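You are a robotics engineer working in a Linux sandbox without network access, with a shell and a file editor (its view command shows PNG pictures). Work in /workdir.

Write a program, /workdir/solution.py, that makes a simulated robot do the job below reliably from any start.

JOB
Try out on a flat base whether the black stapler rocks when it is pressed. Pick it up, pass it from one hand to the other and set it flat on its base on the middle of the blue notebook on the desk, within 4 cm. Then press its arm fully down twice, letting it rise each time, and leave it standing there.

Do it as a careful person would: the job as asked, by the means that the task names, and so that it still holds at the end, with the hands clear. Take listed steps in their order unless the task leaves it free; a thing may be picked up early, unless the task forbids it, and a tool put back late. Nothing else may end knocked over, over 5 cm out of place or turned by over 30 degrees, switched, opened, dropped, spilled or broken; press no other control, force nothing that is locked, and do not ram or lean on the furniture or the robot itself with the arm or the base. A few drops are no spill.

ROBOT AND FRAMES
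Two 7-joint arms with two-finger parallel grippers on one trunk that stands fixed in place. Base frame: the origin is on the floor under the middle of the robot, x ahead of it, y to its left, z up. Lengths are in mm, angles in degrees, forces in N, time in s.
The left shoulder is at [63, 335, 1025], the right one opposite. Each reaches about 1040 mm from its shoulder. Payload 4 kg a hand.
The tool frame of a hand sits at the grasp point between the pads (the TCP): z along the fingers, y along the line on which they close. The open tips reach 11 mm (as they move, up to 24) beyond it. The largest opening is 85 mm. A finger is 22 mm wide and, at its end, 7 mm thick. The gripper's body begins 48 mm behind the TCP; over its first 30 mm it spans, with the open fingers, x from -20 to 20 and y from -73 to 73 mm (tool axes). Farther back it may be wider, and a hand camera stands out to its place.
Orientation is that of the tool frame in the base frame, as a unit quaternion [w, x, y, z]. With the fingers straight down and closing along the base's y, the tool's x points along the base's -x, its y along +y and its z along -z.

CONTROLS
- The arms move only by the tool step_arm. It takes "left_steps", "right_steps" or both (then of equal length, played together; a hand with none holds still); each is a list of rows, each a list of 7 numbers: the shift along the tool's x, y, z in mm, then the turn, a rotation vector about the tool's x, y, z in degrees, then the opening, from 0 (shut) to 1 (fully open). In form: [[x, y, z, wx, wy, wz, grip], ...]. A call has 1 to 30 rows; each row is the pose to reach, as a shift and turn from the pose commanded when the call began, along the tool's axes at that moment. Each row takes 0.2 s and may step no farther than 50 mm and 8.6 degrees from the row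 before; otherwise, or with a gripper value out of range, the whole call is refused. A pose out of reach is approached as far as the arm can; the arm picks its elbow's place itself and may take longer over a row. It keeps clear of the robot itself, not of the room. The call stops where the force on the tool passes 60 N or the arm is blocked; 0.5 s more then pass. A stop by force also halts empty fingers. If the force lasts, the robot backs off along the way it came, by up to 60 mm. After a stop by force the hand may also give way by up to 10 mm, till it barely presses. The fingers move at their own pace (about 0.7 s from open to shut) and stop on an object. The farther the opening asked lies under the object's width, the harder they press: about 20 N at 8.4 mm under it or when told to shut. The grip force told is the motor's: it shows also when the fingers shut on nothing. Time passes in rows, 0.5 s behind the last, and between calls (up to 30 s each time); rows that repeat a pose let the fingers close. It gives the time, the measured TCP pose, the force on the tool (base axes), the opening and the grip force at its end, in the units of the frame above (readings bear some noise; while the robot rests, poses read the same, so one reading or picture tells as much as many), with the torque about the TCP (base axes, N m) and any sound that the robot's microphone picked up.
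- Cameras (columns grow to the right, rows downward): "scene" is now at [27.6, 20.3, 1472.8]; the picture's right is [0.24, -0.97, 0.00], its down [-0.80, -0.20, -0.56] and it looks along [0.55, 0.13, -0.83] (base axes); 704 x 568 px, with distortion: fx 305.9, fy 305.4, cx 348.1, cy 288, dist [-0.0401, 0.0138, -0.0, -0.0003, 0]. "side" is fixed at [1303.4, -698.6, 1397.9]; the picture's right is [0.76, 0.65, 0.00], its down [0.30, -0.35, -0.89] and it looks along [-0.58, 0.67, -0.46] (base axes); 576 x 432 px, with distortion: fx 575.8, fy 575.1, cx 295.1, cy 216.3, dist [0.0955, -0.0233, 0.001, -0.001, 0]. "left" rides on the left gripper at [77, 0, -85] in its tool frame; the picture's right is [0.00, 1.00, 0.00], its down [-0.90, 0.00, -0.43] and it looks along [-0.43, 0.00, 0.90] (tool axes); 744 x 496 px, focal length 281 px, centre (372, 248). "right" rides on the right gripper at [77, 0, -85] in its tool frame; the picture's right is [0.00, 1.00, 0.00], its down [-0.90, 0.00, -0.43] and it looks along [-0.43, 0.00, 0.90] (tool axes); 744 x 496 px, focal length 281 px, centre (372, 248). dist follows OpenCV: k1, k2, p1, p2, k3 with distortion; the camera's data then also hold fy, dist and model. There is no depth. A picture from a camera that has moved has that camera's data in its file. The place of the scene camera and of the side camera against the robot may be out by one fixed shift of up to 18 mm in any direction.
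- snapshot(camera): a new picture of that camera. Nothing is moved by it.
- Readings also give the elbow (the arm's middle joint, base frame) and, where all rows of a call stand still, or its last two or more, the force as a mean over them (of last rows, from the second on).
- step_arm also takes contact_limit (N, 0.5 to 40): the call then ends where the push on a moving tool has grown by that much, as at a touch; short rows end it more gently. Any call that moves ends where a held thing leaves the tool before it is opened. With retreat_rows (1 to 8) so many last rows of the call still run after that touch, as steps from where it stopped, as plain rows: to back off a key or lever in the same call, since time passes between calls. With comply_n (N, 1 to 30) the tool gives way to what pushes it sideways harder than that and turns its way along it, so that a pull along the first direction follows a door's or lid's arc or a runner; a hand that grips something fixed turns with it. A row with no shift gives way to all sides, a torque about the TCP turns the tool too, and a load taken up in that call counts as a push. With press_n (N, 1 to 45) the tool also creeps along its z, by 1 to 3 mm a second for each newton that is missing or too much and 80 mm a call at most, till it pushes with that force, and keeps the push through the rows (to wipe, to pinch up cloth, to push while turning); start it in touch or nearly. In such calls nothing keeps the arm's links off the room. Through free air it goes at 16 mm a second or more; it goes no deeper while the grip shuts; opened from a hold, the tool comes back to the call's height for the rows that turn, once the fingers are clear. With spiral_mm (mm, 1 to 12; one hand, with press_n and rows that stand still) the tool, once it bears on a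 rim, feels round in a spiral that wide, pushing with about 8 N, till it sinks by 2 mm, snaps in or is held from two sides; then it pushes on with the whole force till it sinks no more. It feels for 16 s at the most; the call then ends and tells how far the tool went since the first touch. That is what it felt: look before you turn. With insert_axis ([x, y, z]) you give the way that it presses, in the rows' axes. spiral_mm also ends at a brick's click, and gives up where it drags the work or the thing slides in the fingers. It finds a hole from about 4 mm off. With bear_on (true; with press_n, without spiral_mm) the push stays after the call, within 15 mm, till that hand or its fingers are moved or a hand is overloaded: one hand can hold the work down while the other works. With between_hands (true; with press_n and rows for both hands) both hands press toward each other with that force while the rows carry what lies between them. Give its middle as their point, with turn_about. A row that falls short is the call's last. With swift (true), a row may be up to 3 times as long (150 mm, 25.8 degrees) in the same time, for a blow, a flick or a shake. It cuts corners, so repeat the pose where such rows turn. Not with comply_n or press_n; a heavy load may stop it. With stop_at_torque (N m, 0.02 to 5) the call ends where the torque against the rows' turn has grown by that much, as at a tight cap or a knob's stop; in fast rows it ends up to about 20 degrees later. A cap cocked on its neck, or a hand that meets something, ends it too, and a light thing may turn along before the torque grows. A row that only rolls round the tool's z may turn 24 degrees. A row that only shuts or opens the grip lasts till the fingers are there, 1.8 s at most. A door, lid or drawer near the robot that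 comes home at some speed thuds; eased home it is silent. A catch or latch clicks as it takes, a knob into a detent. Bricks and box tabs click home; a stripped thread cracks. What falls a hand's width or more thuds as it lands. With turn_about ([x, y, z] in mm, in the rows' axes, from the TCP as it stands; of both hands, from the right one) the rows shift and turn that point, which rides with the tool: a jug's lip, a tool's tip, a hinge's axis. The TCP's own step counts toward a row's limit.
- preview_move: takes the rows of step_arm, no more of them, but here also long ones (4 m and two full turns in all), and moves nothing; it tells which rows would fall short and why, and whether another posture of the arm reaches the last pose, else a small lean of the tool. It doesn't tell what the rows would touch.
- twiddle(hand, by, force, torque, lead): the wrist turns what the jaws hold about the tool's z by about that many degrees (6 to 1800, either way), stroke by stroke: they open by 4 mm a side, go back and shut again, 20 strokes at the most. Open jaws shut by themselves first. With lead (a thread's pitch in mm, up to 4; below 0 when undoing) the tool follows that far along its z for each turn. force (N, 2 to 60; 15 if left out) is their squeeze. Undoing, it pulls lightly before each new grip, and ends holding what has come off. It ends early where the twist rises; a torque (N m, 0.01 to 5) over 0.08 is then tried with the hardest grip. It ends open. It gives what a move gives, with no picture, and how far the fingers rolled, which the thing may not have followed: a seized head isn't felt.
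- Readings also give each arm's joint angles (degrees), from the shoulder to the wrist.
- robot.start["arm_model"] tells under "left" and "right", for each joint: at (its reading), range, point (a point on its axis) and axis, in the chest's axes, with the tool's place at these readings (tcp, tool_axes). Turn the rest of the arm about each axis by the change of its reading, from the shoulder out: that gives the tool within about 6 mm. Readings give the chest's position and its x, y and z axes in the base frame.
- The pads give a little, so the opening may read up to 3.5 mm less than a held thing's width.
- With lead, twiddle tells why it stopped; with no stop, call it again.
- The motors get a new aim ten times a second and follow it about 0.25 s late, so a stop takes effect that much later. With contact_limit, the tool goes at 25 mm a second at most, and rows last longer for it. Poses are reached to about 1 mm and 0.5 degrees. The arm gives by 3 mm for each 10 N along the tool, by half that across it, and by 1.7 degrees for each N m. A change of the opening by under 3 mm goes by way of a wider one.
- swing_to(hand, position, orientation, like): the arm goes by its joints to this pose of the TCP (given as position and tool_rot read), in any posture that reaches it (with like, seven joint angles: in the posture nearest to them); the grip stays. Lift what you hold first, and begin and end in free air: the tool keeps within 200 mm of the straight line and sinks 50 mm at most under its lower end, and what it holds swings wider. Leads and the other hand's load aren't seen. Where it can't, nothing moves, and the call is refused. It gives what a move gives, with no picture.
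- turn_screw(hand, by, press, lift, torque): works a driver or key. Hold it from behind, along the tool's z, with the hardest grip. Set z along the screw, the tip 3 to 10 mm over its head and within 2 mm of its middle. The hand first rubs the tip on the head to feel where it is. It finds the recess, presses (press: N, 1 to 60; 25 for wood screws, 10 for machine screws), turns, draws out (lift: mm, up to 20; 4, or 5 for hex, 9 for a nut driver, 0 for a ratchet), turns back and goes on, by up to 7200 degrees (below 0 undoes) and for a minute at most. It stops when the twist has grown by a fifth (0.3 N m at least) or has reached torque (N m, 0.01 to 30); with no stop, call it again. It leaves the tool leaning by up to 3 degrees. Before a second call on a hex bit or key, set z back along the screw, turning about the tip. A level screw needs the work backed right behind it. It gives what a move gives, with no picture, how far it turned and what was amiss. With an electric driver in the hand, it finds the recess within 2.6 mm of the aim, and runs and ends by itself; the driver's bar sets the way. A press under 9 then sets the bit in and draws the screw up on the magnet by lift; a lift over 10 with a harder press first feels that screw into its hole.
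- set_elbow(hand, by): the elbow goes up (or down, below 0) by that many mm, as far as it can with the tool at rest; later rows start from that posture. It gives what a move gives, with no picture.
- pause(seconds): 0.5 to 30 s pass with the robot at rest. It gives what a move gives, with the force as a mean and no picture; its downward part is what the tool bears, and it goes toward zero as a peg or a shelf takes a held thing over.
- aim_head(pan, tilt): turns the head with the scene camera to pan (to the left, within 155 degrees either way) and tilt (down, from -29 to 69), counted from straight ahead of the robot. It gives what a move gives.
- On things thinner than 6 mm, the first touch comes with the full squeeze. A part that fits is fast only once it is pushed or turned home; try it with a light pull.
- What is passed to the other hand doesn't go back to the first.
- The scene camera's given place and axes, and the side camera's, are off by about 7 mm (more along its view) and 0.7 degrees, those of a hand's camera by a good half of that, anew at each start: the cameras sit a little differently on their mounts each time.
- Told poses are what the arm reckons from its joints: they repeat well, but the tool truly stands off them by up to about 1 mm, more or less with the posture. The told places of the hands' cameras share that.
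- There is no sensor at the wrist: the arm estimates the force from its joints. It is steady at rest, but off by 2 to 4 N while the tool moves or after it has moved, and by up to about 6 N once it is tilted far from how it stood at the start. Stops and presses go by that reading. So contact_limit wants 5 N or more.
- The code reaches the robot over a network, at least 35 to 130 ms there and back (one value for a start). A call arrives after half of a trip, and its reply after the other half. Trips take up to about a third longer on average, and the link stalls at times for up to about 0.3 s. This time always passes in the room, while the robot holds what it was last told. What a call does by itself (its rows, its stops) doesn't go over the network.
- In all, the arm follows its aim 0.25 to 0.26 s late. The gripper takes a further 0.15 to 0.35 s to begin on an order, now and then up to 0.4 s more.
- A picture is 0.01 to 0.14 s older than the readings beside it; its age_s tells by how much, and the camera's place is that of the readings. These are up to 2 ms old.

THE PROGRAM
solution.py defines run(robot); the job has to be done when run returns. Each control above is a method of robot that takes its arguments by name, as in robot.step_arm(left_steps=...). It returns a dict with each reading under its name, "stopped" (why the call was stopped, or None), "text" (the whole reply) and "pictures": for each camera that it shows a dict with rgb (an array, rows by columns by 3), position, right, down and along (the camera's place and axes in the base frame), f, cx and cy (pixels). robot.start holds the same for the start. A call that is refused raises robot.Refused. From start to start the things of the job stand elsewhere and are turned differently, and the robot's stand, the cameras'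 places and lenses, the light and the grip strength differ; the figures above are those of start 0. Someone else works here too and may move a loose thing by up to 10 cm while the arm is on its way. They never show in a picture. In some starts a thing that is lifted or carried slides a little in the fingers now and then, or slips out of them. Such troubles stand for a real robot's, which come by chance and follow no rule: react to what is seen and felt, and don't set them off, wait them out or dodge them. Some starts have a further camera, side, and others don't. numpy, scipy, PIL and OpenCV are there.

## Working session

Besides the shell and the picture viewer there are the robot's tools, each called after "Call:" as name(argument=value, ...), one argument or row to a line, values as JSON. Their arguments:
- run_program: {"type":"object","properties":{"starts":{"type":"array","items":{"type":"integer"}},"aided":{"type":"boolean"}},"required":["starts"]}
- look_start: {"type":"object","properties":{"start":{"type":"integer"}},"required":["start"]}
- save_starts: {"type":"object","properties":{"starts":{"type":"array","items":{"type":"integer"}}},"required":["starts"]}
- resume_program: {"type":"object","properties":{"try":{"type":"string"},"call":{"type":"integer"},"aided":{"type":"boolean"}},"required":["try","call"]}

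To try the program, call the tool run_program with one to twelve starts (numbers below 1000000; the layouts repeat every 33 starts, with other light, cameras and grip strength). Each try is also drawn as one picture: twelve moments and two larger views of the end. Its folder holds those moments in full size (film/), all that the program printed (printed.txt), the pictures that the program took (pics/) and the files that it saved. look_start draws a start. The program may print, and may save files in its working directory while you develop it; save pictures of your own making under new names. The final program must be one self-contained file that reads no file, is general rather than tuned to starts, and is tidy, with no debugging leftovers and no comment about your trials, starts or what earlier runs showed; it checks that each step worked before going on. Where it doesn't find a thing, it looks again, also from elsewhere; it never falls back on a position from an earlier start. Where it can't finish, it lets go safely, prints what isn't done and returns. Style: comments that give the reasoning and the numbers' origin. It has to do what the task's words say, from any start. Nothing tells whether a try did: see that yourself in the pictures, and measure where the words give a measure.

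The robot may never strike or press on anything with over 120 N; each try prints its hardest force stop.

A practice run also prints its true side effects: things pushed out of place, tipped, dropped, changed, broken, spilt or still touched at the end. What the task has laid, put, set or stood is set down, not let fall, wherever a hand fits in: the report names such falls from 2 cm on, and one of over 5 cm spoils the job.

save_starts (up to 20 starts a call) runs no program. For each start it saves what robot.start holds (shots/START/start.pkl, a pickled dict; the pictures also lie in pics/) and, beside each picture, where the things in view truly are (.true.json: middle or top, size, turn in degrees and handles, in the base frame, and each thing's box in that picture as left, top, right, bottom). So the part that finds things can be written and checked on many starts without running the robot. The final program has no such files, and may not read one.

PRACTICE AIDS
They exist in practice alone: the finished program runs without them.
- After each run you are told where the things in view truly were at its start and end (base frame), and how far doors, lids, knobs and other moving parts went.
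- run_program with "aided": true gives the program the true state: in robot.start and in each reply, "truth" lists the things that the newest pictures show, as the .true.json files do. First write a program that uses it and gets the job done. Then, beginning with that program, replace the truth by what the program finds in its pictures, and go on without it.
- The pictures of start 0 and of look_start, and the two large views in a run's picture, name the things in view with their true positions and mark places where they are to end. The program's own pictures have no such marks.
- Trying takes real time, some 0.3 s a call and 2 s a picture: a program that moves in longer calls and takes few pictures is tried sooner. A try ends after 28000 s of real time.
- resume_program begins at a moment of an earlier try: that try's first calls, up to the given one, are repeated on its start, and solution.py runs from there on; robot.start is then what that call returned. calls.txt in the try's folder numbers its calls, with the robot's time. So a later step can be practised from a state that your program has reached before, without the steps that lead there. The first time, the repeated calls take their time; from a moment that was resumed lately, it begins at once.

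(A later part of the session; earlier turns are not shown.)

Call:
run_program(
  starts=[17],
  aided=true,
)

```text
start 17: the program ran to its end; ended at 161 s after 111 calls; force stops 0; side effects: none; picture: runs/005_start17/film.png
truly, at the start (base frame, mm): stapler middle [633.0, 160.0, 776.0], turned 48.0 degrees; notebook middle [702.0, -52.0, 766.0], turned 1.0 degrees; stapler arm middle [634.0, 161.0, 801.0], turned to -0.0 degrees (shut 0.0, open 9.0); tumbler middle [880.0, -270.0, 806.0], turned -90.0 degrees
truly, at the end (base frame, mm): stapler middle [641.0, 146.0, 776.0], turned 35.0 degrees; notebook middle [702.0, -52.0, 766.0], turned 1.0 degrees; stapler arm middle [642.0, 147.0, 801.0], turned to -0.0 degrees (shut 0.0, open 9.0); eraser middle [835.0, 160.0, 766.0], turned -60.0 degrees; coin middle [850.0, 250.0, 761.0], turned -90.0 degrees; pencil middle [910.0, 90.0, 764.0], turned -8.0 degrees; coin middle [940.0, 195.0, 761.0], turned -90.0 degrees; coin middle [930.0, 250.0, 761.0], turned -90.0 degrees; front wheel middle [857.0, 370.0, 766.0], turned to 0.0 degrees (shut 0.0, open 360.0); toy car middle [850.0, 390.0, 773.0], turned -70.0 degrees; rear wheel middle [843.0, 410.0, 766.0], turned to 0.0 degrees (shut 0.0, open 360.0); letter block middle [960.0, 350.0, 777.0], turned -102.0 degrees
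truly, parts that move: stapler arm turns from 0 (shut) to 9 (open) degrees: -0 at the start, -0 to 9 on the way, -0 at the end; front wheel turns from 0 (shut) to 360 (open) degrees: 0 at the start, 0 to 0 on the way, 0 at the end; rear wheel turns from 0 (shut) to 360 (open) degrees: 0 at the start, 0 to 0 on the way, 0 at the end
, 105.7] []
## press -2 -3.1 [-0.9, -1.3, 4.1] 2.5 0 []
go left t 151.1 [602. 119. 837.] err [-1.3  0.2 -1.2] 0.3 None F [-2.3, -1.1, 4.2] [-0.18, -0.15, 0.03] w 0.0 23.1 [6.3, 51.9, -30.5, 72.3, 27.0, 63.0, 105.6] []
## press -4 -5.2 [-2.3, -1.1, 4.2] 3.7 0 []
go left t 151.8 [602. 119. 835.] err [-1.8 -0.3 -0.7] 0.3 None F [-2.7, -1.5, 3.8] [-0.15, -0.19, 0.1] w 0.0 22.2 [6.4, 52.0, -30.5, 72.5, 27.0, 62.7, 105.5] []
## press -6 -6.7 [-2.7, -1.5, 3.8] 4.7 0 []
go left t 152.6 [602. 119. 833.] err [-1.5  0.1 -0.5] 0.2 None F [-2.2, -1.7, 4.7] [-0.21, -0.13, 0.07] w 0.0 21.3 [6.3, 52.1, -30.5, 72.6, 27.0, 62.5, 105.6] []
## press -8 -8.5 [-2.2, -1.7, 4.7] 5.8 0 []
go left t 153.4 [602. 119. 831.] err [-1.9 -0.6 -0.4] 0.4 None F [-2.5, -1.7, 5.5] [-0.17, -0.06, 0.07] w 0.0 21.9 [6.3, 52.3, -30.4, 72.7, 27.1, 62.3, 105.5] []
## press -10 -10.4 [-2.5, -1.7, 5.5] 7.1 0 []
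go left t 154.2 [602. 119. 829.] err [-2.5 -0.6 -0.3] 0.2 None F [-2.9, -1.5, 5.9] [-0.23, -0.06, 0.05] w 0.0 22.1 [6.4, 52.4, -30.4, 72.9, 27.2, 62.0, 105.4] []
## press -12 -12.3 [-2.9, -1.5, 5.9] 8.2 0 []
go left t 155.0 [602. 119. 827.] err [-2.4 -1.   0.2] 0.3 None F [-4.4, -1.6, 7.7] [-0.15, 0.0, 0.15] w 0.0 21.6 [6.4, 52.5, -30.3, 72.8, 27.2, 62.0, 105.4] []
## press -14 -13.8 [-4.4, -1.6, 7.7] 9.0 0 []
go left t 155.8 [602. 119. 825.] err [-2.4 -1.   2.2] 0.4 None F [-5.0, -1.3, 9.5] [-0.12, -0.04, 0.14] w 0.0 21.8 [6.4, 52.5, -30.3, 72.9, 27.3, 61.9, 105.3] []
## press -16 -13.8 [-5.0, -1.3, 9.5] 9.0 0 []
go left t 156.6 [602. 119. 823.] err [-2.3 -1.   4.1] 0.4 None F [-5.9, -1.0, 12.8] [-0.04, -0.02, 0.14] w 0.0 21.3 [6.5, 52.5, -30.3, 72.9, 27.3, 61.8, 105.2] []
## press -18 -13.9 [-5.9, -1.0, 12.8] 9.0 0 []
go left t 157.3 [602. 119. 821.] err [-2.3 -1.   6. ] 0.4 None F [-7.2, -0.6, 15.9] [0.0, -0.06, 0.19] w 0.0 22.0 [6.5, 52.5, -30.2, 73.0, 27.4, 61.7, 105.2] []
## press -20 -14.0 [-7.2, -0.6, 15.9] 9.0 0 []
go left t 158.1 [602. 119. 819.] err [-2.1 -1.   7.8] 0.5 None F [-14.7, 2.3, 29.6] [0.04, 0.07, 0.22] w 0.0 22.1 [6.3, 52.4, -30.3, 73.4, 27.4, 61.1, 105.1] []
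## press -22 -14.2 [-14.7, 2.3, 29.6] 9.0 0 []
go left t 158.9 [602. 119. 817.] err [-1.5 -0.9  9.9] 0.2 None F [-21.0, 3.4, 44.6] [0.11, 0.11, 0.22] w 0.0 22.2 [6.1, 52.7, -30.5, 72.9, 27.1, 61.4, 105.6] []
## press -24 -14.1 [-21.0, 3.4, 44.6] 9.0 0 []
go left t 160.7 [602. 119. 901.] err [  5.5   3.8 -25.4] 0.6 None F [0.5, -1.2, -0.6] [0.07, 0.03, 0.03] w 0.0 23.3 [5.3, 50.1, -32.0, 68.2, 25.3, 68.7, 108.1] []
```

```bash
cd /workdir; grep '##' runs/005_start17/printed.txt | head -22 | cut -c1-200; grep '^go' runs/005_start17/printed.txt | grep -v ' None F' | cut -c1-200; grep '^go' runs/005_start17/printed.txt | head -9 | cut -c1-180
```

```text
## GRASP 1 35 38 30 True 0 w 34.8 31.6 closed [0. 0. 0.] [0. 0. 0.] [1.0, -0.3, 0.2]
##   lifted 34.8 [0. 0. 0.] [0. 0. 0.] -0.0 [2.3, -1.1, -0.5] [0.08, 0.04, -0.26]
## GRASP 1 35 38 10 True 15 w 35.5 32.1 closed [-0.1 -3.2  2.1] [-6.3 -0.  -1.4] [-1.4, 0.0, 3.9]
##   lifted 35.5 [ 1.1 -2.7 -1.9] [-6.9 -1.8 -1.2] -0.0 [1.6, -2.0, -1.7] [0.13, 0.09, -0.01]
## GRASP 1 35 36 10 True 30 w 38.8 29.7 closed [-0.4 -7.1  3.3] [-10.4   0.4  -4.1] [-2.5, -2.3, 10.3]
##   lifted 35.9 [ -1.  -12.7 -13.2] [-18.1  -0.6  -3.5] -0.0 [0.2, -2.0, -0.3] [0.34, 0.04, 0.01]
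## GRASP 1 50 28 10 True 25 w 41.6 31.3 closed [-0.9 -3.6  3.3] [-10.4   0.3  -3.8] [-3.0, 3.6, 16.6]
##   lifted 34.8 [ -6.4  -8.7 -14.2] [-18.2   0.2  -3.5] -0.0 [2.3, -2.6, -1.3] [0.31, 0.25, -0.09]
## GRASP -1 35 46 10 False 0 w 35.1 31.9 closed [0.7 0.8 0. ] [ 0.  0. -1.] [0.4, -1.9, -1.6]
##   lifted 35.1 [-0.1  1.4  0. ] [ 0.  0. -1.] -0.0 [-1.0, -2.7, -1.5] [0.27, -0.04, 0.03]
## GRASP -1 35 46 0 False 15 w 35.9 32.3 closed [0.5 2.2 0. ] [ 0.  0. -1.] [-0.9, -0.3, 1.9]
##   lifted 35.9 [ 0.5  2.2 -1. ] [ 0.  0. -1.] -0.0 [0.9, 0.6, -2.3] [-0.36, 0.25, -0.04]
## GRASP -1 35 44 0 False 30 w 36.5 31.3 closed [0.5 2.2 0. ] [ 0.  0. -1.] [2.4, -3.2, 4.1]
##   lifted 36.5 [ 0.5  2.2 -3. ] [ 0.  0. -2.] -0.0 [1.5, -1.4, -0.7] [0.09, 0.29, 0.07]
## GRASP -1 50 46 0 False 0 w 34.0 32.1 closed [-0.2  1.4  0. ] [ 0.  0. -1.] [-2.2, -2.6, 1.5]
##   lifted 34.0 [-0.2  1.4  0. ] [ 0.  0. -1.] -0.0 [0.4, -0.7, -2.2] [-0.05, 0.11, -0.04]
## GRASP 1 30 25 0 True 0 w 38.0 32.5 closed [0.6 0.8 0. ] [0. 0. 1.] [-1.4, -0.1, 0.8]
##   lifted 38.0 [-0.2  1.4 -1. ] [0. 0. 1.] -0.0 [1.8, 0.2, -2.5] [-0.16, 0.28, -0.01]
## press 4 1.3 [0.1, -0.4, 1.9] -0.0 0 []
## press 2 0.1 [-0.1, 0.1, 3.8] 0.6 0 []
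## press 0 -1.4 [-0.6, 0.0, 4.0] 1.5 0 []
## press -2 -3.1 [-0.9, -1.3, 4.1] 2.5 0 []
go left t 21.1 [680. 212. 859.] err [0.2 1.  0.2] 0.4 None F [0.9, 1.1, 2.4] [-0.16, -0.09, -0.13] w 76.4 0.1 [-3.9, 78.8, -46.5, 13.3, 20.1, 108.7, 121.5] []
go left t 21.9 [680. 212. 859.] err [-0.   0.4 -0.2] 0.3 None F [0.4, -0.2, 2.3] [0.01, -0.1, -0.07] w 76.4 0.1 [-3.9, 78.6, -46.5, 13.8, 20.0, 108.4, 121.3] []
go left t 23.5 [656. 186. 798.] err [-0.  -0.  -0.1] 0.2 None F [0.9, -0.4, -0.1] [-0.18, 0.09, -0.25] w 76.4 0.0 [-7.9, 77.3, -46.6, 33.9, 19.4, 92.5, 117.4] []
go left t 25.1 [656. 186. 798.] err [-0.  -0.  -0.1] 0.2 None F [1.0, -0.3, 0.2] [-0.18, 0.09, -0.12] w 34.8 31.6 [-7.9, 77.3, -46.6, 34.0, 19.4, 92.5, 117.4] []
go left t 26.7 [656. 186. 848.] err [ 0.6 -0.3 -0.1] 0.2 None F [1.7, -0.5, -0.4] [0.0, -0.01, -0.15] w 34.8 32.2 [-7.2, 73.9, -46.9, 31.7, 18.2, 97.2, 116.2] []
go left t 31.1 [656. 186. 800.] err [-0.3  0.5 -0.4] 0.3 None F [0.1, -0.2, -2.0] [-0.07, 0.01, -0.14] w 34.8 31.9 [-8.4, 77.4, -48.6, 34.4, 21.3, 92.6, 116.6] []
go left t 32.5 [656. 186. 800.] err [-0.1  0.4  0. ] 0.3 None F [0.6, -0.6, 0.4] [-0.02, 0.06, -0.23] w 76.4 0.0 [-8.3, 77.3, -48.6, 34.5, 21.3, 92.5, 116.6] []
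go left t 33.7 [680. 212. 859.] err [ 0.5 -0.  -0.1] 0.1 None F [2.3, -1.7, 1.8] [0.14, 0.18, -0.21] w 76.4 0.1 [-3.4, 79.2, -47.4, 12.2, 21.2, 109.4, 121.7] []
go left t 35.4 [651. 207. 865.] err [-0.1 -0.4 -0.2] 0.2 None F [0.4, -0.5, 1.3] [-0.07, 0.09, 0.09] w 76.4 0.0 [-20.9, 56.1, -51.2, 74.1, 28.8, 57.6, 108.0] []
```

```bash
cd /workdir; cat > aided.py <<'E'
import pickle, itertools
import numpy as np, cv2
from scipy.spatial.transform import Rotation as Rot

DESK=760.0
SIDE={'left':1,'right':-1}
OTHER={'left':'right','right':'left'}
def unit(v):
    v=np.asarray(v,float); return v/np.linalg.norm(v,axis=-1,keepdims=True)
def frame(x=0,y=0,z=0,heading=0,roll=0,pitch=0):
    v=np.stack(np.broadcast_arrays(x,y,z,heading,roll,pitch),-1).astype(float)
    T=np.zeros(v.shape[:-1]+(4,4)); T[...,3,3]=1; T[...,:3,3]=v[...,:3]
    T[...,:3,:3]=Rot.from_euler('ZXY',v[...,3:].reshape(-1,3),degrees=True).as_matrix().reshape(v.shape[:-1]+(3,3))
    return T
def numbers(T): return np.r_[T[:3,3],Rot.from_matrix(T[:3,:3]).as_euler('ZXY',degrees=True)]
inv=np.linalg.inv
DOWN=np.diag([1.,-1,-1,1])
def grid(*axes): return [a.ravel() for a in np.meshgrid(*axes,indexing='ij')]
def wrap(a): return (a+180)%360-180
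def over(v,lim): return np.maximum(v-lim,0)
def back(T,d): return T@frame(z=-d)
def raised(T,d): return frame(z=d)@T
def thing(r,n): return next((t for t in r.get('truth',[]) if t['name']==n),None)
def true_pose(r):
    st=thing(r,'stapler'); a=thing(r,'stapler arm')
    if st is None: return None
    T=frame(heading=st['yaw'])
    if st['tilt']!=0 and a is not None:
        y=-unit(a['axis']); d=np.array(a['pivot'])-a['handles'][0]; d=unit(d-y*(d@y))
        x=Rot.from_rotvec(y*-(np.arctan2(32,99)-np.radians(a['now']))).apply(d); T[:3,:3]=np.array([x,y,np.cross(x,y)]).T
    T[:3,3]=np.array(st['centre'])-T[:3,2]*16
    return T
def cap_mid(x): return np.interp(x,[-50,-25,35,55],[46,46,38,33])
def grasp(x,lean,outside=False,roll=0):
    heading=np.where((np.asarray(x)>0)!=outside,180,0)
    return frame(x,0,cap_mid(x),heading,roll,np.where(outside,lean,-lean))@DOWN

class Rig:
    def __init__(s,robot):
        s.robot=robot; s.now=robot.start; s.opening={'left':85,'right':85}; s.shots=[]; s.prev={}
        m=robot.start['arm_model']; c=np.array(robot.start['chest position'])
        s.shoulder={h:c+[*m[h]['point'][0][:2],m[h]['point'][1][2]] for h in SIDE}
    def tool(s,h):
        w,x,y,z=s.now[h+'_tool_rot']; T=frame(*s.now[h+'_position']); T[:3,:3]=Rot.from_quat([x,y,z,w]).as_matrix(); return T
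    def width(s,h): return s.now[h+'_width']
    def log(s,tag,h,T=None):
        r=s.now; M=s.tool(h); e=''
        if T is not None: e='err %.1f %.1f'%(np.linalg.norm(M[:3,3]-T[:3,3]),np.degrees(Rot.from_matrix(M[:3,:3].T@T[:3,:3]).magnitude()))
        S=true_pose(r); nb=thing(r,'notebook')
        print(tag,h,r['time'],numbers(M@DOWN).round(),e,r['stopped'],'F',r[h+'_ft_force'],'w',r[h+'_width'],np.round(r[h+'_joint angles']),'elb',np.round(r[h+'_elbow']),
              '\n      S',None if S is None else numbers(S).round(),'G',None if S is None else numbers(inv(S)@M@DOWN).round(),'nb',nb and nb['centre'][:2],[l for l in r['text'].split('\n') if not l.startswith(('left','right','chest','head','time'))])
    def play(s,h,poses,**kw):
        D=inv(s.tool(h))@poses
        rows=np.c_[D[:,:3,3],Rot.from_matrix(D[:,:3,:3]).as_rotvec(degrees=True),np.full(len(D),s.opening[h]/85)]
        s.now=s.robot.step_arm(**{h+'_steps':rows.tolist()},**kw); s.log('play',h,poses[-1]); return s.now['stopped']
    def move(s,h,T,mm=30,deg=6.5,**kw):
        a,b=numbers(s.tool(h)@DOWN),numbers(T@DOWN)
        n=int(max(np.linalg.norm((b-a)[:3])/mm,np.linalg.norm((b-a)[3:])/deg))+1
        P=frame(*np.linspace(a,b,n+1)[1:].T)@DOWN
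        for part in np.array_split(P,(n+17)//18 if np.linalg.norm((b-a)[3:])>30 else (n+29)//30):
            if s.play(h,part,**kw): return False
        return True
    def grip(s,h,w):
        s.opening[h]=w; s.play(h,s.tool(h)[None])
    def swing(s,h,T):
        x,y,z,w=Rot.from_matrix(T[:3,:3]).as_quat()
        s.now=s.robot.swing_to(hand=h,position=T[:3,3].tolist(),orientation=[w,x,y,z],like=[0,10,0,100,0,45,0]); s.log('swing',h,T)
    def look(s,tag):
        pics={}
        for h in SIDE:
            r=s.robot.snapshot(camera=h); pics[h]=r['pictures'][h]
        s.shots.append(dict(tag=tag,pics=pics,truth=r['truth'],now={k:v for k,v in s.now.items() if k!='pictures'}))
        S=true_pose(r); nb=thing(r,'notebook')
        print('LOOK',tag,None if S is None else numbers(S).round(),nb and nb['centre'])
        if nb: s.nb=frame(*nb['centre'][:2],DESK,nb['yaw'])
        return S
    def strain(s,h,T):
        z=T[...,:3,2]; d=T[...,:3,3]-309.5*z-s.shoulder[h]; D=np.linalg.norm(d,axis=-1)
        spin=wrap(np.degrees(np.arctan2(T[...,0,1],-T[...,1,1])-np.arctan2(d[...,1],d[...,0])))
        return (over(D,695)/10)**2+over(D,726)*20+(over(np.abs(spin),110)/12)**2+(over(SIDE[h]*d[...,1],40)/40)**2

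def lookout(h): return frame(470,SIDE[h]*260,DESK+340,-SIDE[h]*12,0,-38)@DOWN
def plan_grasp(rig,h,S,passing):
    x,lean,roll=grid([-36,36],[-12,30,35,40,45,50,55,60],np.arange(-45,46,5))
    G=grasp(x,np.abs(lean),lean<0,roll); T=S@G
    toward=np.sign(x)*S[1,0]*SIDE[h]
    cost=rig.strain(h,T)+rig.strain(h,back(T,60))+(roll/8)**2*np.where(x>0,1.5,1)+((lean-40)/20)**2*(lean>0)+1.0*(lean<0)+passing*2*(1-toward)
    k=cost.argmin(); print('PLAN grasp',x[k],lean[k],roll[k],cost[k].round(1)); return G[k]
def pick(rig,h,S,passing):
    for _ in range(4):
        G=plan_grasp(rig,h,S,passing); rig.opening[h]=75
        rig.move(h,raised(back(S@G,60),40))
        S2=rig.look('hover')
        if np.linalg.norm((S2-S)[:3,3])>15: S=S2; continue
        S=S2
        rig.move(h,back(S@G,55),15)
        ok=rig.move(h,S@G,5,contact_limit=8)
        S2=rig.look('at')
        if not ok or np.linalg.norm((S2-S)[:3,3])>8:
            rig.move(h,back(rig.tool(h),70)); rig.move(h,raised(rig.tool(h),40)); S=S2; continue
        rig.grip(h,0)
        rig.move(h,raised(rig.tool(h),65),10)
        return
def holds(rig,h): return 25<rig.width(h)<48 and rig.opening[h]==0
def hand_over(rig,g,front):
    t=OTHER[g]
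    S=rig.look('lifted'); GA=inv(S)@rig.tool(g)
    def taking(GA): return grasp(-np.sign(GA[0,3])*np.clip(76-abs(GA[0,3]),32,55),52)
    GB=taking(GA)
    x,y,az,roll=grid(front+np.array([40,70,100]),np.arange(-200,201,25),np.arange(-30,31,10),np.arange(-45,46,5))
    H=frame(x,y,DESK+65+40,np.sign(GA[0,3])*SIDE[g]*90+az,roll)@frame(z=-40)
    cost=rig.strain(g,H@GA)+rig.strain(g,back(H@GA,60))+rig.strain(t,H@GB)+rig.strain(t,back(H@GB,80))+(roll/10)**2+(az/25)**2+(y/150)**2+((x-front-100)/40)**2
    k=cost.argmin(); print('PLAN handover',x[k],y[k],az[k],roll[k],cost[k].round(1)); H=H[k]
    rig.move(g,H@GA,20,5)
    if not holds(rig,g): return False
    rig.opening[t]=75
    rig.move(t,back(H@GB,90))
    S=rig.look('offer'); GB=taking(inv(S)@rig.tool(g))
    if not holds(rig,g): return False
    rig.move(t,back(S@GB,70))
    rig.move(t,S@GB,5,contact_limit=8)
    rig.look('both')
    rig.grip(t,0)
    if not holds(rig,t): return False
    rig.grip(g,75)
    rig.move(g,back(rig.tool(g),70),15)
    rig.look('passed')
    rig.move(g,lookout(g))
    return True
def place(rig,h):
    S=rig.look('carry'); G=inv(S)@rig.tool(h)
    az=np.arange(-180,180,5); P=frame(*rig.nb[:2,3],DESK+13,az); T=P@G
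    heading=np.degrees(np.arctan2(T[:,0,1],-T[:,1,1]))
    cost=rig.strain(h,T)+((heading+SIDE[h]*40)/20)**2; k=cost.argmin(); print('PLAN place',heading[k],cost[k]); az=az[k]
    for z in (50,20):
        rig.move(h,frame(*rig.nb[:2,3],DESK+13+z,az)@G,20,5)
        if not holds(rig,h): return False
        S=rig.look('over'); G=inv(S)@rig.tool(h)
    rig.move(h,frame(*rig.nb[:2,3],DESK+13+12,az)@G,10,3)
    rig.move(h,frame(*rig.nb[:2,3],DESK+13-6,az)@G,1.5,contact_limit=6)
    print('ARM',thing(rig.now,'stapler arm')['now'])
    rig.grip(h,75)
    rig.move(h,back(rig.tool(h),70),15)
    return True
def press(rig,h):
    rig.move(h,raised(rig.tool(h),50))
    S=rig.look('placed')
    rig.opening[h]=0
    hd=numbers(rig.tool(h)@DOWN)[3]; sh=numbers(S)[3]
    lean=np.arange(10,56,5)
    T=S@frame(-42,0,57,0 if abs(wrap(hd-sh))<90 else 180,0,-lean)@DOWN@frame(11,0,-24)
    k=(rig.strain(h,T)+(lean/30)**2).argmin(); T=T[k]; print('PLAN press',lean[k])
    way=S[:3,:3]@unit([-0.2,0,-1])
    rig.move(h,raised(T,50))
    for _ in range(2):
        rig.move(h,frame(*(-12*way))@T,10)
        rig.look('ready')
        rig.move(h,frame(*(28*way))@T,2,contact_limit=14)
        print('PRESS depth',(rig.tool(h)-T)[:3,3]@way,thing(rig.now,'stapler arm')['now'],rig.now[h+'_ft_force'])
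        rig.look('pressed')
        rig.move(h,frame(*(-25*way))@T,5)
    rig.move(h,raised(T,80)); rig.opening[h]=85
    rig.move(h,lookout(h)); rig.look('end')
def job(rig):
    for h in SIDE: rig.swing(h,lookout(h))
    S=rig.look('survey')
    front=min((S@[75,0,0,1])[0],(S@[-75,0,0,1])[0],*[(rig.nb@[a*77,b*105,0,1])[0] for a in(-1,1) for b in (-1,1)])
    h='left'; passed=False
    for _ in range(3):
        if S is None or S[2,2]<0.9: print('NOT UPRIGHT'); return
        pick(rig,h,S,not passed)
        if holds(rig,h) and not passed and hand_over(rig,h,front): h=OTHER[h]; passed=True
        if holds(rig,h) and passed and place(rig,h):
            press(rig,h); return
        print('LOST'); rig.look('lost')
        for k in ('right','left'):
            rig.opening[k]=85; rig.move(k,raised(rig.tool(k),30)); rig.move(k,lookout(k))
        S=rig.look('survey')
def run(robot):
    np.set_printoptions(suppress=True,linewidth=200)
    rig=Rig(robot)
    rig.shots.append(dict(tag='start',pics={h:robot.start['pictures'][h] for h in SIDE},truth=robot.start['truth'],now={k:v for k,v in robot.start.items() if k!='pictures'}))
    try: job(rig)
    finally:
        pickle.dump(rig.shots,open('shots.pkl','wb')); print('.\n'*1200)
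E
sed -i "s/; print('.\\\\n'\*1200)/; print(' '*2500)/" aided.py; tail -1 aided.py; cp aided.py solution.py; df -h /workdir | tail -1
```

```text
        pickle.dump(rig.shots,open('shots.pkl','wb')); print(' '*2500)
/dev/vda        252G  1.7G   80G   3% /
```

Call:
run_program(
  starts=[0,30,32],
  aided=true,
)

```text
start 0: the program ran to its end; ended at 98 s after 73 calls; force stops 0; side effects: none; picture: runs/006_start0/film.png
truly, at the start (base frame, mm): stapler middle [727.0, 353.0, 776.0], turned 57.0 degrees; notebook middle [773.0, 1.0, 766.0], turned 106.0 degrees; stapler arm middle [728.0, 354.0, 801.0], turned to -0.0 degrees (shut 0.0, open 9.0)
truly, at the end (base frame, mm): stapler middle [773.0, 1.0, 789.0], turned -140.0 degrees; notebook middle [773.0, 1.0, 766.0], turned 106.0 degrees; stapler arm middle [772.0, 0.0, 814.0], turned to -0.0 degrees (shut 0.0, open 9.0)
truly, parts that move: stapler arm turns from 0 (shut) to 9 (open) degrees: -0 at the start, -0 to 9 on the way, -0 at the end; front wheel turns from 0 (shut) to 360 (open) degrees: 0 at the start, 0 to 0 on the way, 0 at the end; rear wheel turns from 0 (shut) to 360 (open) degrees: 0 at the start, 0 to 0 on the way, 0 at the end

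start 30: the program ran to its end; ended at 92 s after 72 calls; force stops 0; side effects: none; picture: runs/006_start30/film.png
truly, at the start (base frame, mm): stapler middle [872.0, 131.0, 776.0], turned 94.0 degrees; notebook middle [873.0, -127.0, 766.0], turned 95.0 degrees; stapler arm middle [872.0, 132.0, 801.0], turned to -0.0 degrees (shut 0.0, open 9.0)
truly, at the end (base frame, mm): stapler middle [874.0, -127.0, 789.0], turned 40.0 degrees; notebook middle [873.0, -127.0, 766.0], turned 95.0 degrees; stapler arm middle [875.0, -126.0, 814.0], turned to -0.0 degrees (shut 0.0, open 9.0)
truly, parts that move: stapler arm turns from 0 (shut) to 9 (open) degrees: -0 at the start, -0 to 8.4 on the way, -0 at the end; rear wheel turns from 0 (shut) to 360 (open) degrees: 0 at the start, 0 to 0 on the way, 0 at the end; front wheel turns from 0 (shut) to 360 (open) degrees: 0 at the start, 0 to 0 on the way, 0 at the end

start 32: the program ran to its end; ended at 94 s after 63 calls; force stops 0; side effects: none; picture: runs/006_start32/film.png
truly, at the start (base frame, mm): stapler middle [926.0, -71.0, 776.0], turned 173.0 degrees; notebook middle [851.0, -363.0, 766.0], turned -153.0 degrees; stapler arm middle [925.0, -71.0, 801.0], turned to -0.0 degrees (shut 0.0, open 9.0)
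truly, at the end (base frame, mm): stapler middle [852.0, -363.0, 789.0], turned 5.0 degrees; notebook middle [851.0, -363.0, 766.0], turned -153.0 degrees; stapler arm middle [854.0, -363.0, 814.0], turned to -0.0 degrees (shut 0.0, open 9.0)
truly, parts that move: stapler arm turns from 0 (shut) to 9 (open) degrees: -0 at the start, -0 to 8.1 on the way, -0 at the end; front wheel turns from 0 (shut) to 360 (open) degrees: 0 at the start, 0 to 0 on the way, 0 at the end; rear wheel turns from 0 (shut) to 360 (open) degrees: 0 at the start, 0 to 0 on the way, 0 at the end
```

```bash
cd /workdir; grep -v '^      S' runs/006_start30/printed.txt | sed 's/  */ /g; s/\. / /g; s/elb.*//' | cut -c1-170; for s in 0 32; do grep -E 'PLAN|PRESS|ARM|LOST' runs/006_start$s/printed.txt; done
```

```text
swing left 7.2 [ 470 260 1101 -12 0 -38.] err 0.7 0.2 None F [-2.8, -3.1, -0.1] w 85.2 [ 2 -10 -5 117 -7 35 10.] 
swing right 14.5 [ 470 -260 1101 12 -0 -38.] err 0.9 0.2 None F [0.9, 1.3, 0.2] w 85.2 [ 1 -10 -5 118 -7 35 10.] 
LOOK survey [872 131 760 94 0 0.] [873.0, -127.0, 766.0]
PLAN grasp 36 30 20 11.3
play left 18.4 [850 196 887 -86 20 -30.] err 1.1 0.2 None F [-0.9, 0.2, 0.8] w 75.1 [ -5 65 -12 37 -21 59 101.] 
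LOOK hover [872 131 760 94 0 0.] [873.0, -127.0, 766.0]
play left 19.9 [851 193 843 -86 20 -30.] err 0.5 0.4 None F [-1.3, 1.0, 1.5] w 75.1 [ -5 68 -13 40 -21 54 103.] 
play left 22.8 [869 166 797 -86 20 -30.] err 0.9 0.4 None F [-2.3, -0.7, 1.7] w 75.1 [ -2 76 -12 30 -21 56 101.] 
LOOK at [814 115 760 124 0 0.] [873.0, -127.0, 766.0]
play left 24.3 [846 201 855 -86 20 -30.] err 1.2 0.2 None F [-2.5, 0.3, 0.1] w 75.1 [ -6 67 -14 40 -21 56 103.] 
play left 25.5 [847 201 895 -86 20 -30.] err 0.6 0.2 None F [-1.2, 0.8, 0.1] w 75.1 [ -5 65 -13 37 -20 60 100.] 
PLAN grasp 36 40 0 0.3
play left 27.2 [772 177 884 -56 0 -40.] err 0.6 0.5 None F [-2.2, -0.9, -1.3] w 75.1 [ -8 53 -14 69 -35 40 81.] 
LOOK hover [814 115 760 124 0 0.] [873.0, -127.0, 766.0]
play left 28.5 [774 174 839 -56 -0 -40.] err 1.3 0.3 None F [-3.0, 0.3, 1.0] w 75.1 [ -8 57 -16 70 -36 37 84.] 
play left 31.3 [794 144 798 -56 -0 -40.] err 0.8 0.1 None F [-3.0, -1.4, 0.1] w 75.1 [ -5 63 -15 64 -35 35 83.] 
LOOK at [814 115 760 124 0 0.] [873.0, -127.0, 766.0]
play left 33.1 [794 145 798 -56 0 -40.] err 0.4 0.2 None F [-2.0, 0.7, -0.2] w 34.9 [ -5 63 -15 65 -35 35 83.] 
play left 35.0 [794 145 863 -56 -0 -40.] err 0.4 0.3 None F [-2.4, 0.5, -3.5] w 34.9 [ -4 57 -13 63 -33 40 77.] 
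LOOK lifted [815 115 825 124 0 0.] [873.0, -127.0, 766.0]
PLAN handover 801.6885645087971 0 0 -15 4.5
play left 37.3 [802 36 863 -90 15 -40.] err 0.7 0.1 None F [-3.5, 0.2, -2.6] w 34.9 [ 2 68 -20 40 -24 56 99.] 
play right 41.1 [ 786 -109 925 90 -15 -52.] err 1.8 0.3 None F [1.4, 1.3, 1.6] w 75.1 [ -8 66 -20 43 -38 67 113.] 
LOOK offer [812 0 827 89 -15 -1.] [873.0, -127.0, 766.0]
play right 42.2 [788 -96 912 89 -15 -53.] err 0.3 0.2 None F [1.3, 1.4, 1.8] w 75.1 [ -8 67 -21 45 -38 64 114.] 
play right 45.7 [800 -41 871 89 -15 -53.] err 0.8 0.2 None F [1.8, 0.4, 1.2] w 75.1 [ -2 72 -21 40 -38 60 112.] 
LOOK both [812 0 827 89 -15 -1.] [873.0, -127.0, 766.0]
play right 47.9 [800 -40 871 90 -15 -52.] err 0.5 0.5 None F [1.9, 0.9, 1.1] w 35.5 [ -2 72 -20 40 -38 60 112.] 
play left 49.3 [802 36 863 -90 15 -40.] err 0.2 0.0 None F [-3.2, 1.2, 0.4] w 74.8 [ 2 68 -20 40 -24 56 99.] 
play left 50.9 [788 81 915 -90 15 -40.] err 0.7 0.1 None F [-3.6, 0.5, -0.7] w 74.8 [ -2 62 -19 46 -26 59 101.] 
LOOK passed [812 0 826 90 -15 -0.] [873.0, -127.0, 766.0]
play left 54.4 [ 471 261 1101 -12 -0 -38.] err 1.5 0.4 None F [-1.5, -2.5, 1.2] w 74.8 [ -1 -10 -6 118 -10 35 13.] 
LOOK carry [812 -0 826 90 -15 0.] [873.0, -127.0, 766.0]
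PLAN place 39.60222396573682 0.00039556443358535853
play right 57.5 [ 841 -154 868 39 -0 -52.] err 1.1 0.5 None F [0.2, 1.4, 1.3] w 35.5 [ -9 59 -22 73 -60 17 96.] 
LOOK over [ 872 -127 823 39 0 0.] [873.0, -127.0, 766.0]
play right 59.4 [ 843 -152 840 40 0 -52.] err 2.2 0.5 None F [1.5, 0.4, 0.8] w 35.5 [-10 62 -23 72 -60 17 99.] 
LOOK over [ 873 -126 794 40 0 0.] [873.0, -127.0, 766.0]
play right 60.3 [ 843 -154 830 40 0 -52.] err 1.1 0.0 None F [1.7, 1.1, 1.7] w 35.5 [-10 63 -24 72 -60 16 100.] 
play right 63.6 [ 843 -154 817 40 0 -53.] err 4.5 0.8 stopped in row 12 (right hand): the force on the tool changed by as much as was asked; the commanded pose now lies o
ARM 0.9
play right 65.7 [ 842 -154 816 40 0 -53.] err 1.3 0.4 None F [1.4, 0.8, 1.7] w 74.8 [-11 65 -27 72 -62 14 105.] 
play right 67.3 [ 800 -190 859 40 0 -53.] err 0.4 0.0 None F [1.5, 1.4, -0.2] w 74.8 [-19 58 -32 82 -62 13 108.] 
play right 68.2 [ 800 -190 909 40 0 -53.] err 0.6 0.1 None F [1.5, 1.5, -0.3] w 74.8 [-16 52 -25 82 -59 19 98.] 
LOOK placed [ 874 -127 773 40 0 0.] [873.0, -127.0, 766.0]
PLAN press 25
play right 70.3 [ 841 -154 905 40 -0 -25.] err 1.6 0.4 None F [0.2, 1.3, 0.4] w 0.0 [ 14 63 23 33 -37 67 43.] 
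play right 71.6 [ 844 -152 869 40 0 -25.] err 1.5 0.2 None F [0.2, 0.8, 1.5] w 0.0 [ 13 65 22 36 -38 63 45.] 
LOOK ready [ 874 -127 773 40 0 0.] [873.0, -127.0, 766.0]
play right 76.8 [ 839 -156 844 40 -0 -26.] err 15.8 0.6 stopped in row 21 (right hand): the force on the tool changed by as much as was asked; the commanded pose now lies
PRESS depth 12.239448329478321 7.6 [-0.1, 0.9, 4.5]
LOOK pressed [ 874 -127 773 40 0 0.] [873.0, -127.0, 766.0]
play right 79.1 [ 846 -151 877 40 0 -24.] err 3.7 0.6 None F [-0.1, 0.5, 1.1] w 0.0 [ 13 66 22 32 -36 65 43.] 
play right 80.0 [ 843 -152 869 40 0 -25.] err 1.3 0.4 None F [0.6, 0.7, 1.1] w 0.0 [ 13 65 21 36 -37 62 44.] 
LOOK ready [ 874 -127 773 40 0 0.] [873.0, -127.0, 766.0]
play right 85.2 [ 840 -156 843 40 0 -25.] err 14.2 0.5 stopped in row 21 (right hand): the force on the tool changed by as much as was asked; the commanded pose now lies 
PRESS depth 13.856384553894172 8.4 [-1.1, 0.9, 5.9]
LOOK pressed [ 874 -127 773 40 0 0.] [873.0, -127.0, 766.0]
play right 87.5 [ 846 -151 879 40 -0 -25.] err 2.2 0.4 None F [0.2, 1.3, 0.7] w 0.0 [ 13 65 20 34 -35 64 43.] 
play right 88.4 [ 842 -154 937 40 -0 -25.] err 0.8 0.4 None F [0.9, 0.8, 1.0] w 0.0 [ 12 63 21 28 -34 71 40.] 
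play right 92.1 [ 470 -259 1100 12 0 -38.] err 0.8 0.5 None F [0.9, 0.9, 1.2] w 85.2 [ 33 -11 21 118 6 35 -4.] 
LOOK end [ 874 -127 773 40 0 0.] [873.0, -127.0, 766.0]
 
PLAN grasp -36 40 0 3.7
PLAN grasp -36 40 0 3.4
PLAN handover 750.8434455285676 0 0 5 0.2
PLAN place 40.19200184955094 9.216177557745549e-05
ARM -0.0
PLAN press 30
PRESS depth 17.691153331925605 9.0 [-4.6, -2.6, 14.5]
PRESS depth 15.456488033100788 7.9 [1.4, 1.3, 6.1]
PLAN grasp 36 50 0 2.3
PLAN handover 804.7234951648433 0 0 -15 2.8
PLAN place 5.32804433334577 3.236442365857864
ARM 1.7
PLAN press 15
PRESS depth 13.747812914319999 8.1 [-3.2, 0.5, 6.3]
PRESS depth 13.811551664757314 8.1 [-1.5, -1.4, 4.7]
```

```bash
cd /workdir; grep -h -A1 'stopped in' runs/006_start0/printed.txt runs/006_start32/printed.txt | sed 's/  */ /g; s/\. / /g' | cut -c1-420; grep -h -A1 -B2 'LOOK at' runs/006_start0/printed.txt | sed 's/  */ /g; s/\. / /g'|cut -c1-200
```

```text
play right 67.7 [744 -25 810 40 -0 -53.] err 5.6 0.5 stopped in row 12 (right hand): the force on the tool changed by as much as was asked; the commanded pose now lies on the row's line, as far along as the tool got F [-1.0, -1.2, 2.7] w 34.8 [ 16 56 -1 92 -132 25 151.] elb [ 395 -240 1262.] 
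 S [ 773 1 773 -140 0 0.] G [ 39 1 36 -180 -0 -53.] nb [773.0, 1.0] ["stopped in row 12 (right hand): the force on the tool changed by as much as was asked; the commanded pose now lies on the row's line, as far along as the tool got"]
ARM -0.0
--
play right 90.3 [807 30 842 40 0 -31.] err 12.8 0.9 stopped in row 21 (right hand): the force on the tool changed by as much as was asked; the commanded pose now lies on the row's line, as far along as the tool got F [1.4, 1.3, 6.1] w 0.0 [ 5 80 -79 43 -101 -59 172.] elb [ 473 -303 1102.] 
 S [ 773 1 773 -140 0 0.] G [ -45 -0 69 -180 0 -31.] nb [773.0, 1.0] ['heard: thud', "stopped in row 21 (right hand): the force on the tool changed by as much as was asked; the commanded pose now lies on the row's line, as far along as the tool got"]
PRESS depth 15.456488033100788 7.9 [1.4, 1.3, 6.1]
--
play right 78.2 [ 811 -365 843 5 -0 -15.] err 14.3 0.2 stopped in row 20 (right hand): the force on the tool changed by as much as was asked; the commanded pose now lies on the row's line, as far along as the tool got F [-3.2, 0.5, 6.3] w 0.0 [ -20 74 -68 43 -113 -73 165.] elb [ 435 -478 1148.] 
 S [ 852 -362 773 5 0 0.] G [-41 0 70 -0 -0 -15.] nb [851.0, -363.0] ['heard: thud', "stopped in row 20 (right hand): the force on the tool changed by as much as was asked; the commanded pose now lies on the row's line, as far along as the tool got"]
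PRESS depth 13.747812914319999 8.1 [-3.2, 0.5, 6.3]
--
play right 87.0 [ 811 -366 843 5 -0 -16.] err 14.2 0.7 stopped in row 20 (right hand): the force on the tool changed by as much as was asked; the commanded pose now lies on the row's line, as far along as the tool got F [-1.5, -1.4, 4.7] w 0.0 [ -21 74 -68 44 -112 -72 164.] elb [ 433 -481 1149.] 
 S [ 852 -363 773 5 0 0.] G [-41 1 70 -0 -0 -16.] nb [851.0, -363.0] ['heard: thud', "stopped in row 20 (right hand): the force on the tool changed by as much as was asked; the commanded pose now lies on the row's line, as far along as the tool got"]
PRESS depth 13.811551664757314 8.1 [-1.5, -1.4, 4.7]
play left 23.4 [708 323 806 57 -0 -40.] err 0.3 0.3 None F [-1.2, -0.2, 1.4] w 75.2 [ 23 55 9 80 48 44 -110.] elb [ 381 202 1265.] 
 S [813 367 760 45 0 0.] G [-106 43 46 12 -0 -40.] nb [773.0, 1.0] []
LOOK at [813 367 760 45 0 0.] [773.0, 1.0, 766.0]
play left 24.7 [683 285 860 57 -0 -40.] err 0.5 0.1 None F [0.9, -0.4, -1.2] w 75.2 [ 26 49 6 82 47 51 -110.] elb [ 348 197 1301.] 
--
play left 31.3 [787 342 807 45 -0 -40.] err 0.7 0.1 None F [-0.1, -1.1, 2.3] w 75.2 [ 15 58 5 71 50 38 -95.] elb [ 408 243 1245.] 
 S [813 367 760 45 0 0.] G [-36 0 47 0 -0 -40.] nb [773.0, 1.0] []
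LOOK at [813 367 760 45 0 0.] [773.0, 1.0, 766.0]
play left 33.0 [787 342 806 45 0 -40.] err 0.2 0.6 None F [-0.6, -0.2, -0.7] w 35.6 [ 15 58 5 71 50 39 -95.] elb [ 408 242 1244.] 
```

```bash
cd /workdir; python3 - <<'E'
s=open('aided.py').read()
s=s.replace("""        return (over(D,695)/10)**2+over(D,726)*20+(over(np.abs(spin),110)/12)**2+(over(SIDE[h]*d[...,1],40)/40)**2""",
"""        u=unit(d); side=unit(np.cross([0,0,1],u)); dn=np.cross(side,u)
        g=np.arccos(np.clip((D*D+314.3**2-420.8**2)/(2*D*314.3),-1,1))[...,None]
        bend=(z*(dn*np.cos(g)-u*np.sin(g))).sum(-1)+0.6*np.abs((z*side).sum(-1))
        return (over(D,695)/10)**2+over(D,726)*20+(over(np.abs(spin),110)/12)**2+(over(SIDE[h]*d[...,1],40)/40)**2+(over(-bend,-0.3)/0.1)**2""")
s=s.replace("((heading+SIDE[h]*40)/20)**2;","((heading+SIDE[h]*60)/20)**2+(over((back(T,310))[:,0,3],rig.front+80)/20)**2;")
s=s.replace("    h='left'; passed=False","    h='left'; passed=False; rig.front=front")
s=s.replace("""    rig.grip(h,75)
    rig.move(h,back(rig.tool(h),70),15)
    return True
def press""","""    rig.grip(h,75)
    rig.move(h,raised(back(rig.tool(h),20),60),15)
    return True
def press""")
s=s.replace("""        rig.move(h,frame(*(28*way))@T,2,contact_limit=14)
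""","""        rig.move(h,frame(*(22*way))@T,2.5); rig.now=rig.robot.pause(seconds=0.6)
""")
s=s.replace("    for _ in range(2):\n        rig.move(h,frame(*(-12*way))@T,10)\n        rig.look('ready')","    for n in range(2):\n        rig.move(h,frame(*(-12*way))@T,10)\n        if n==0: rig.look('ready')").replace("        rig.look('pressed')","        if n==0: rig.look('pressed')")
open('aided.py','w').write(s)
E
cp aided.py solution.py
```

```text
(no output)
```

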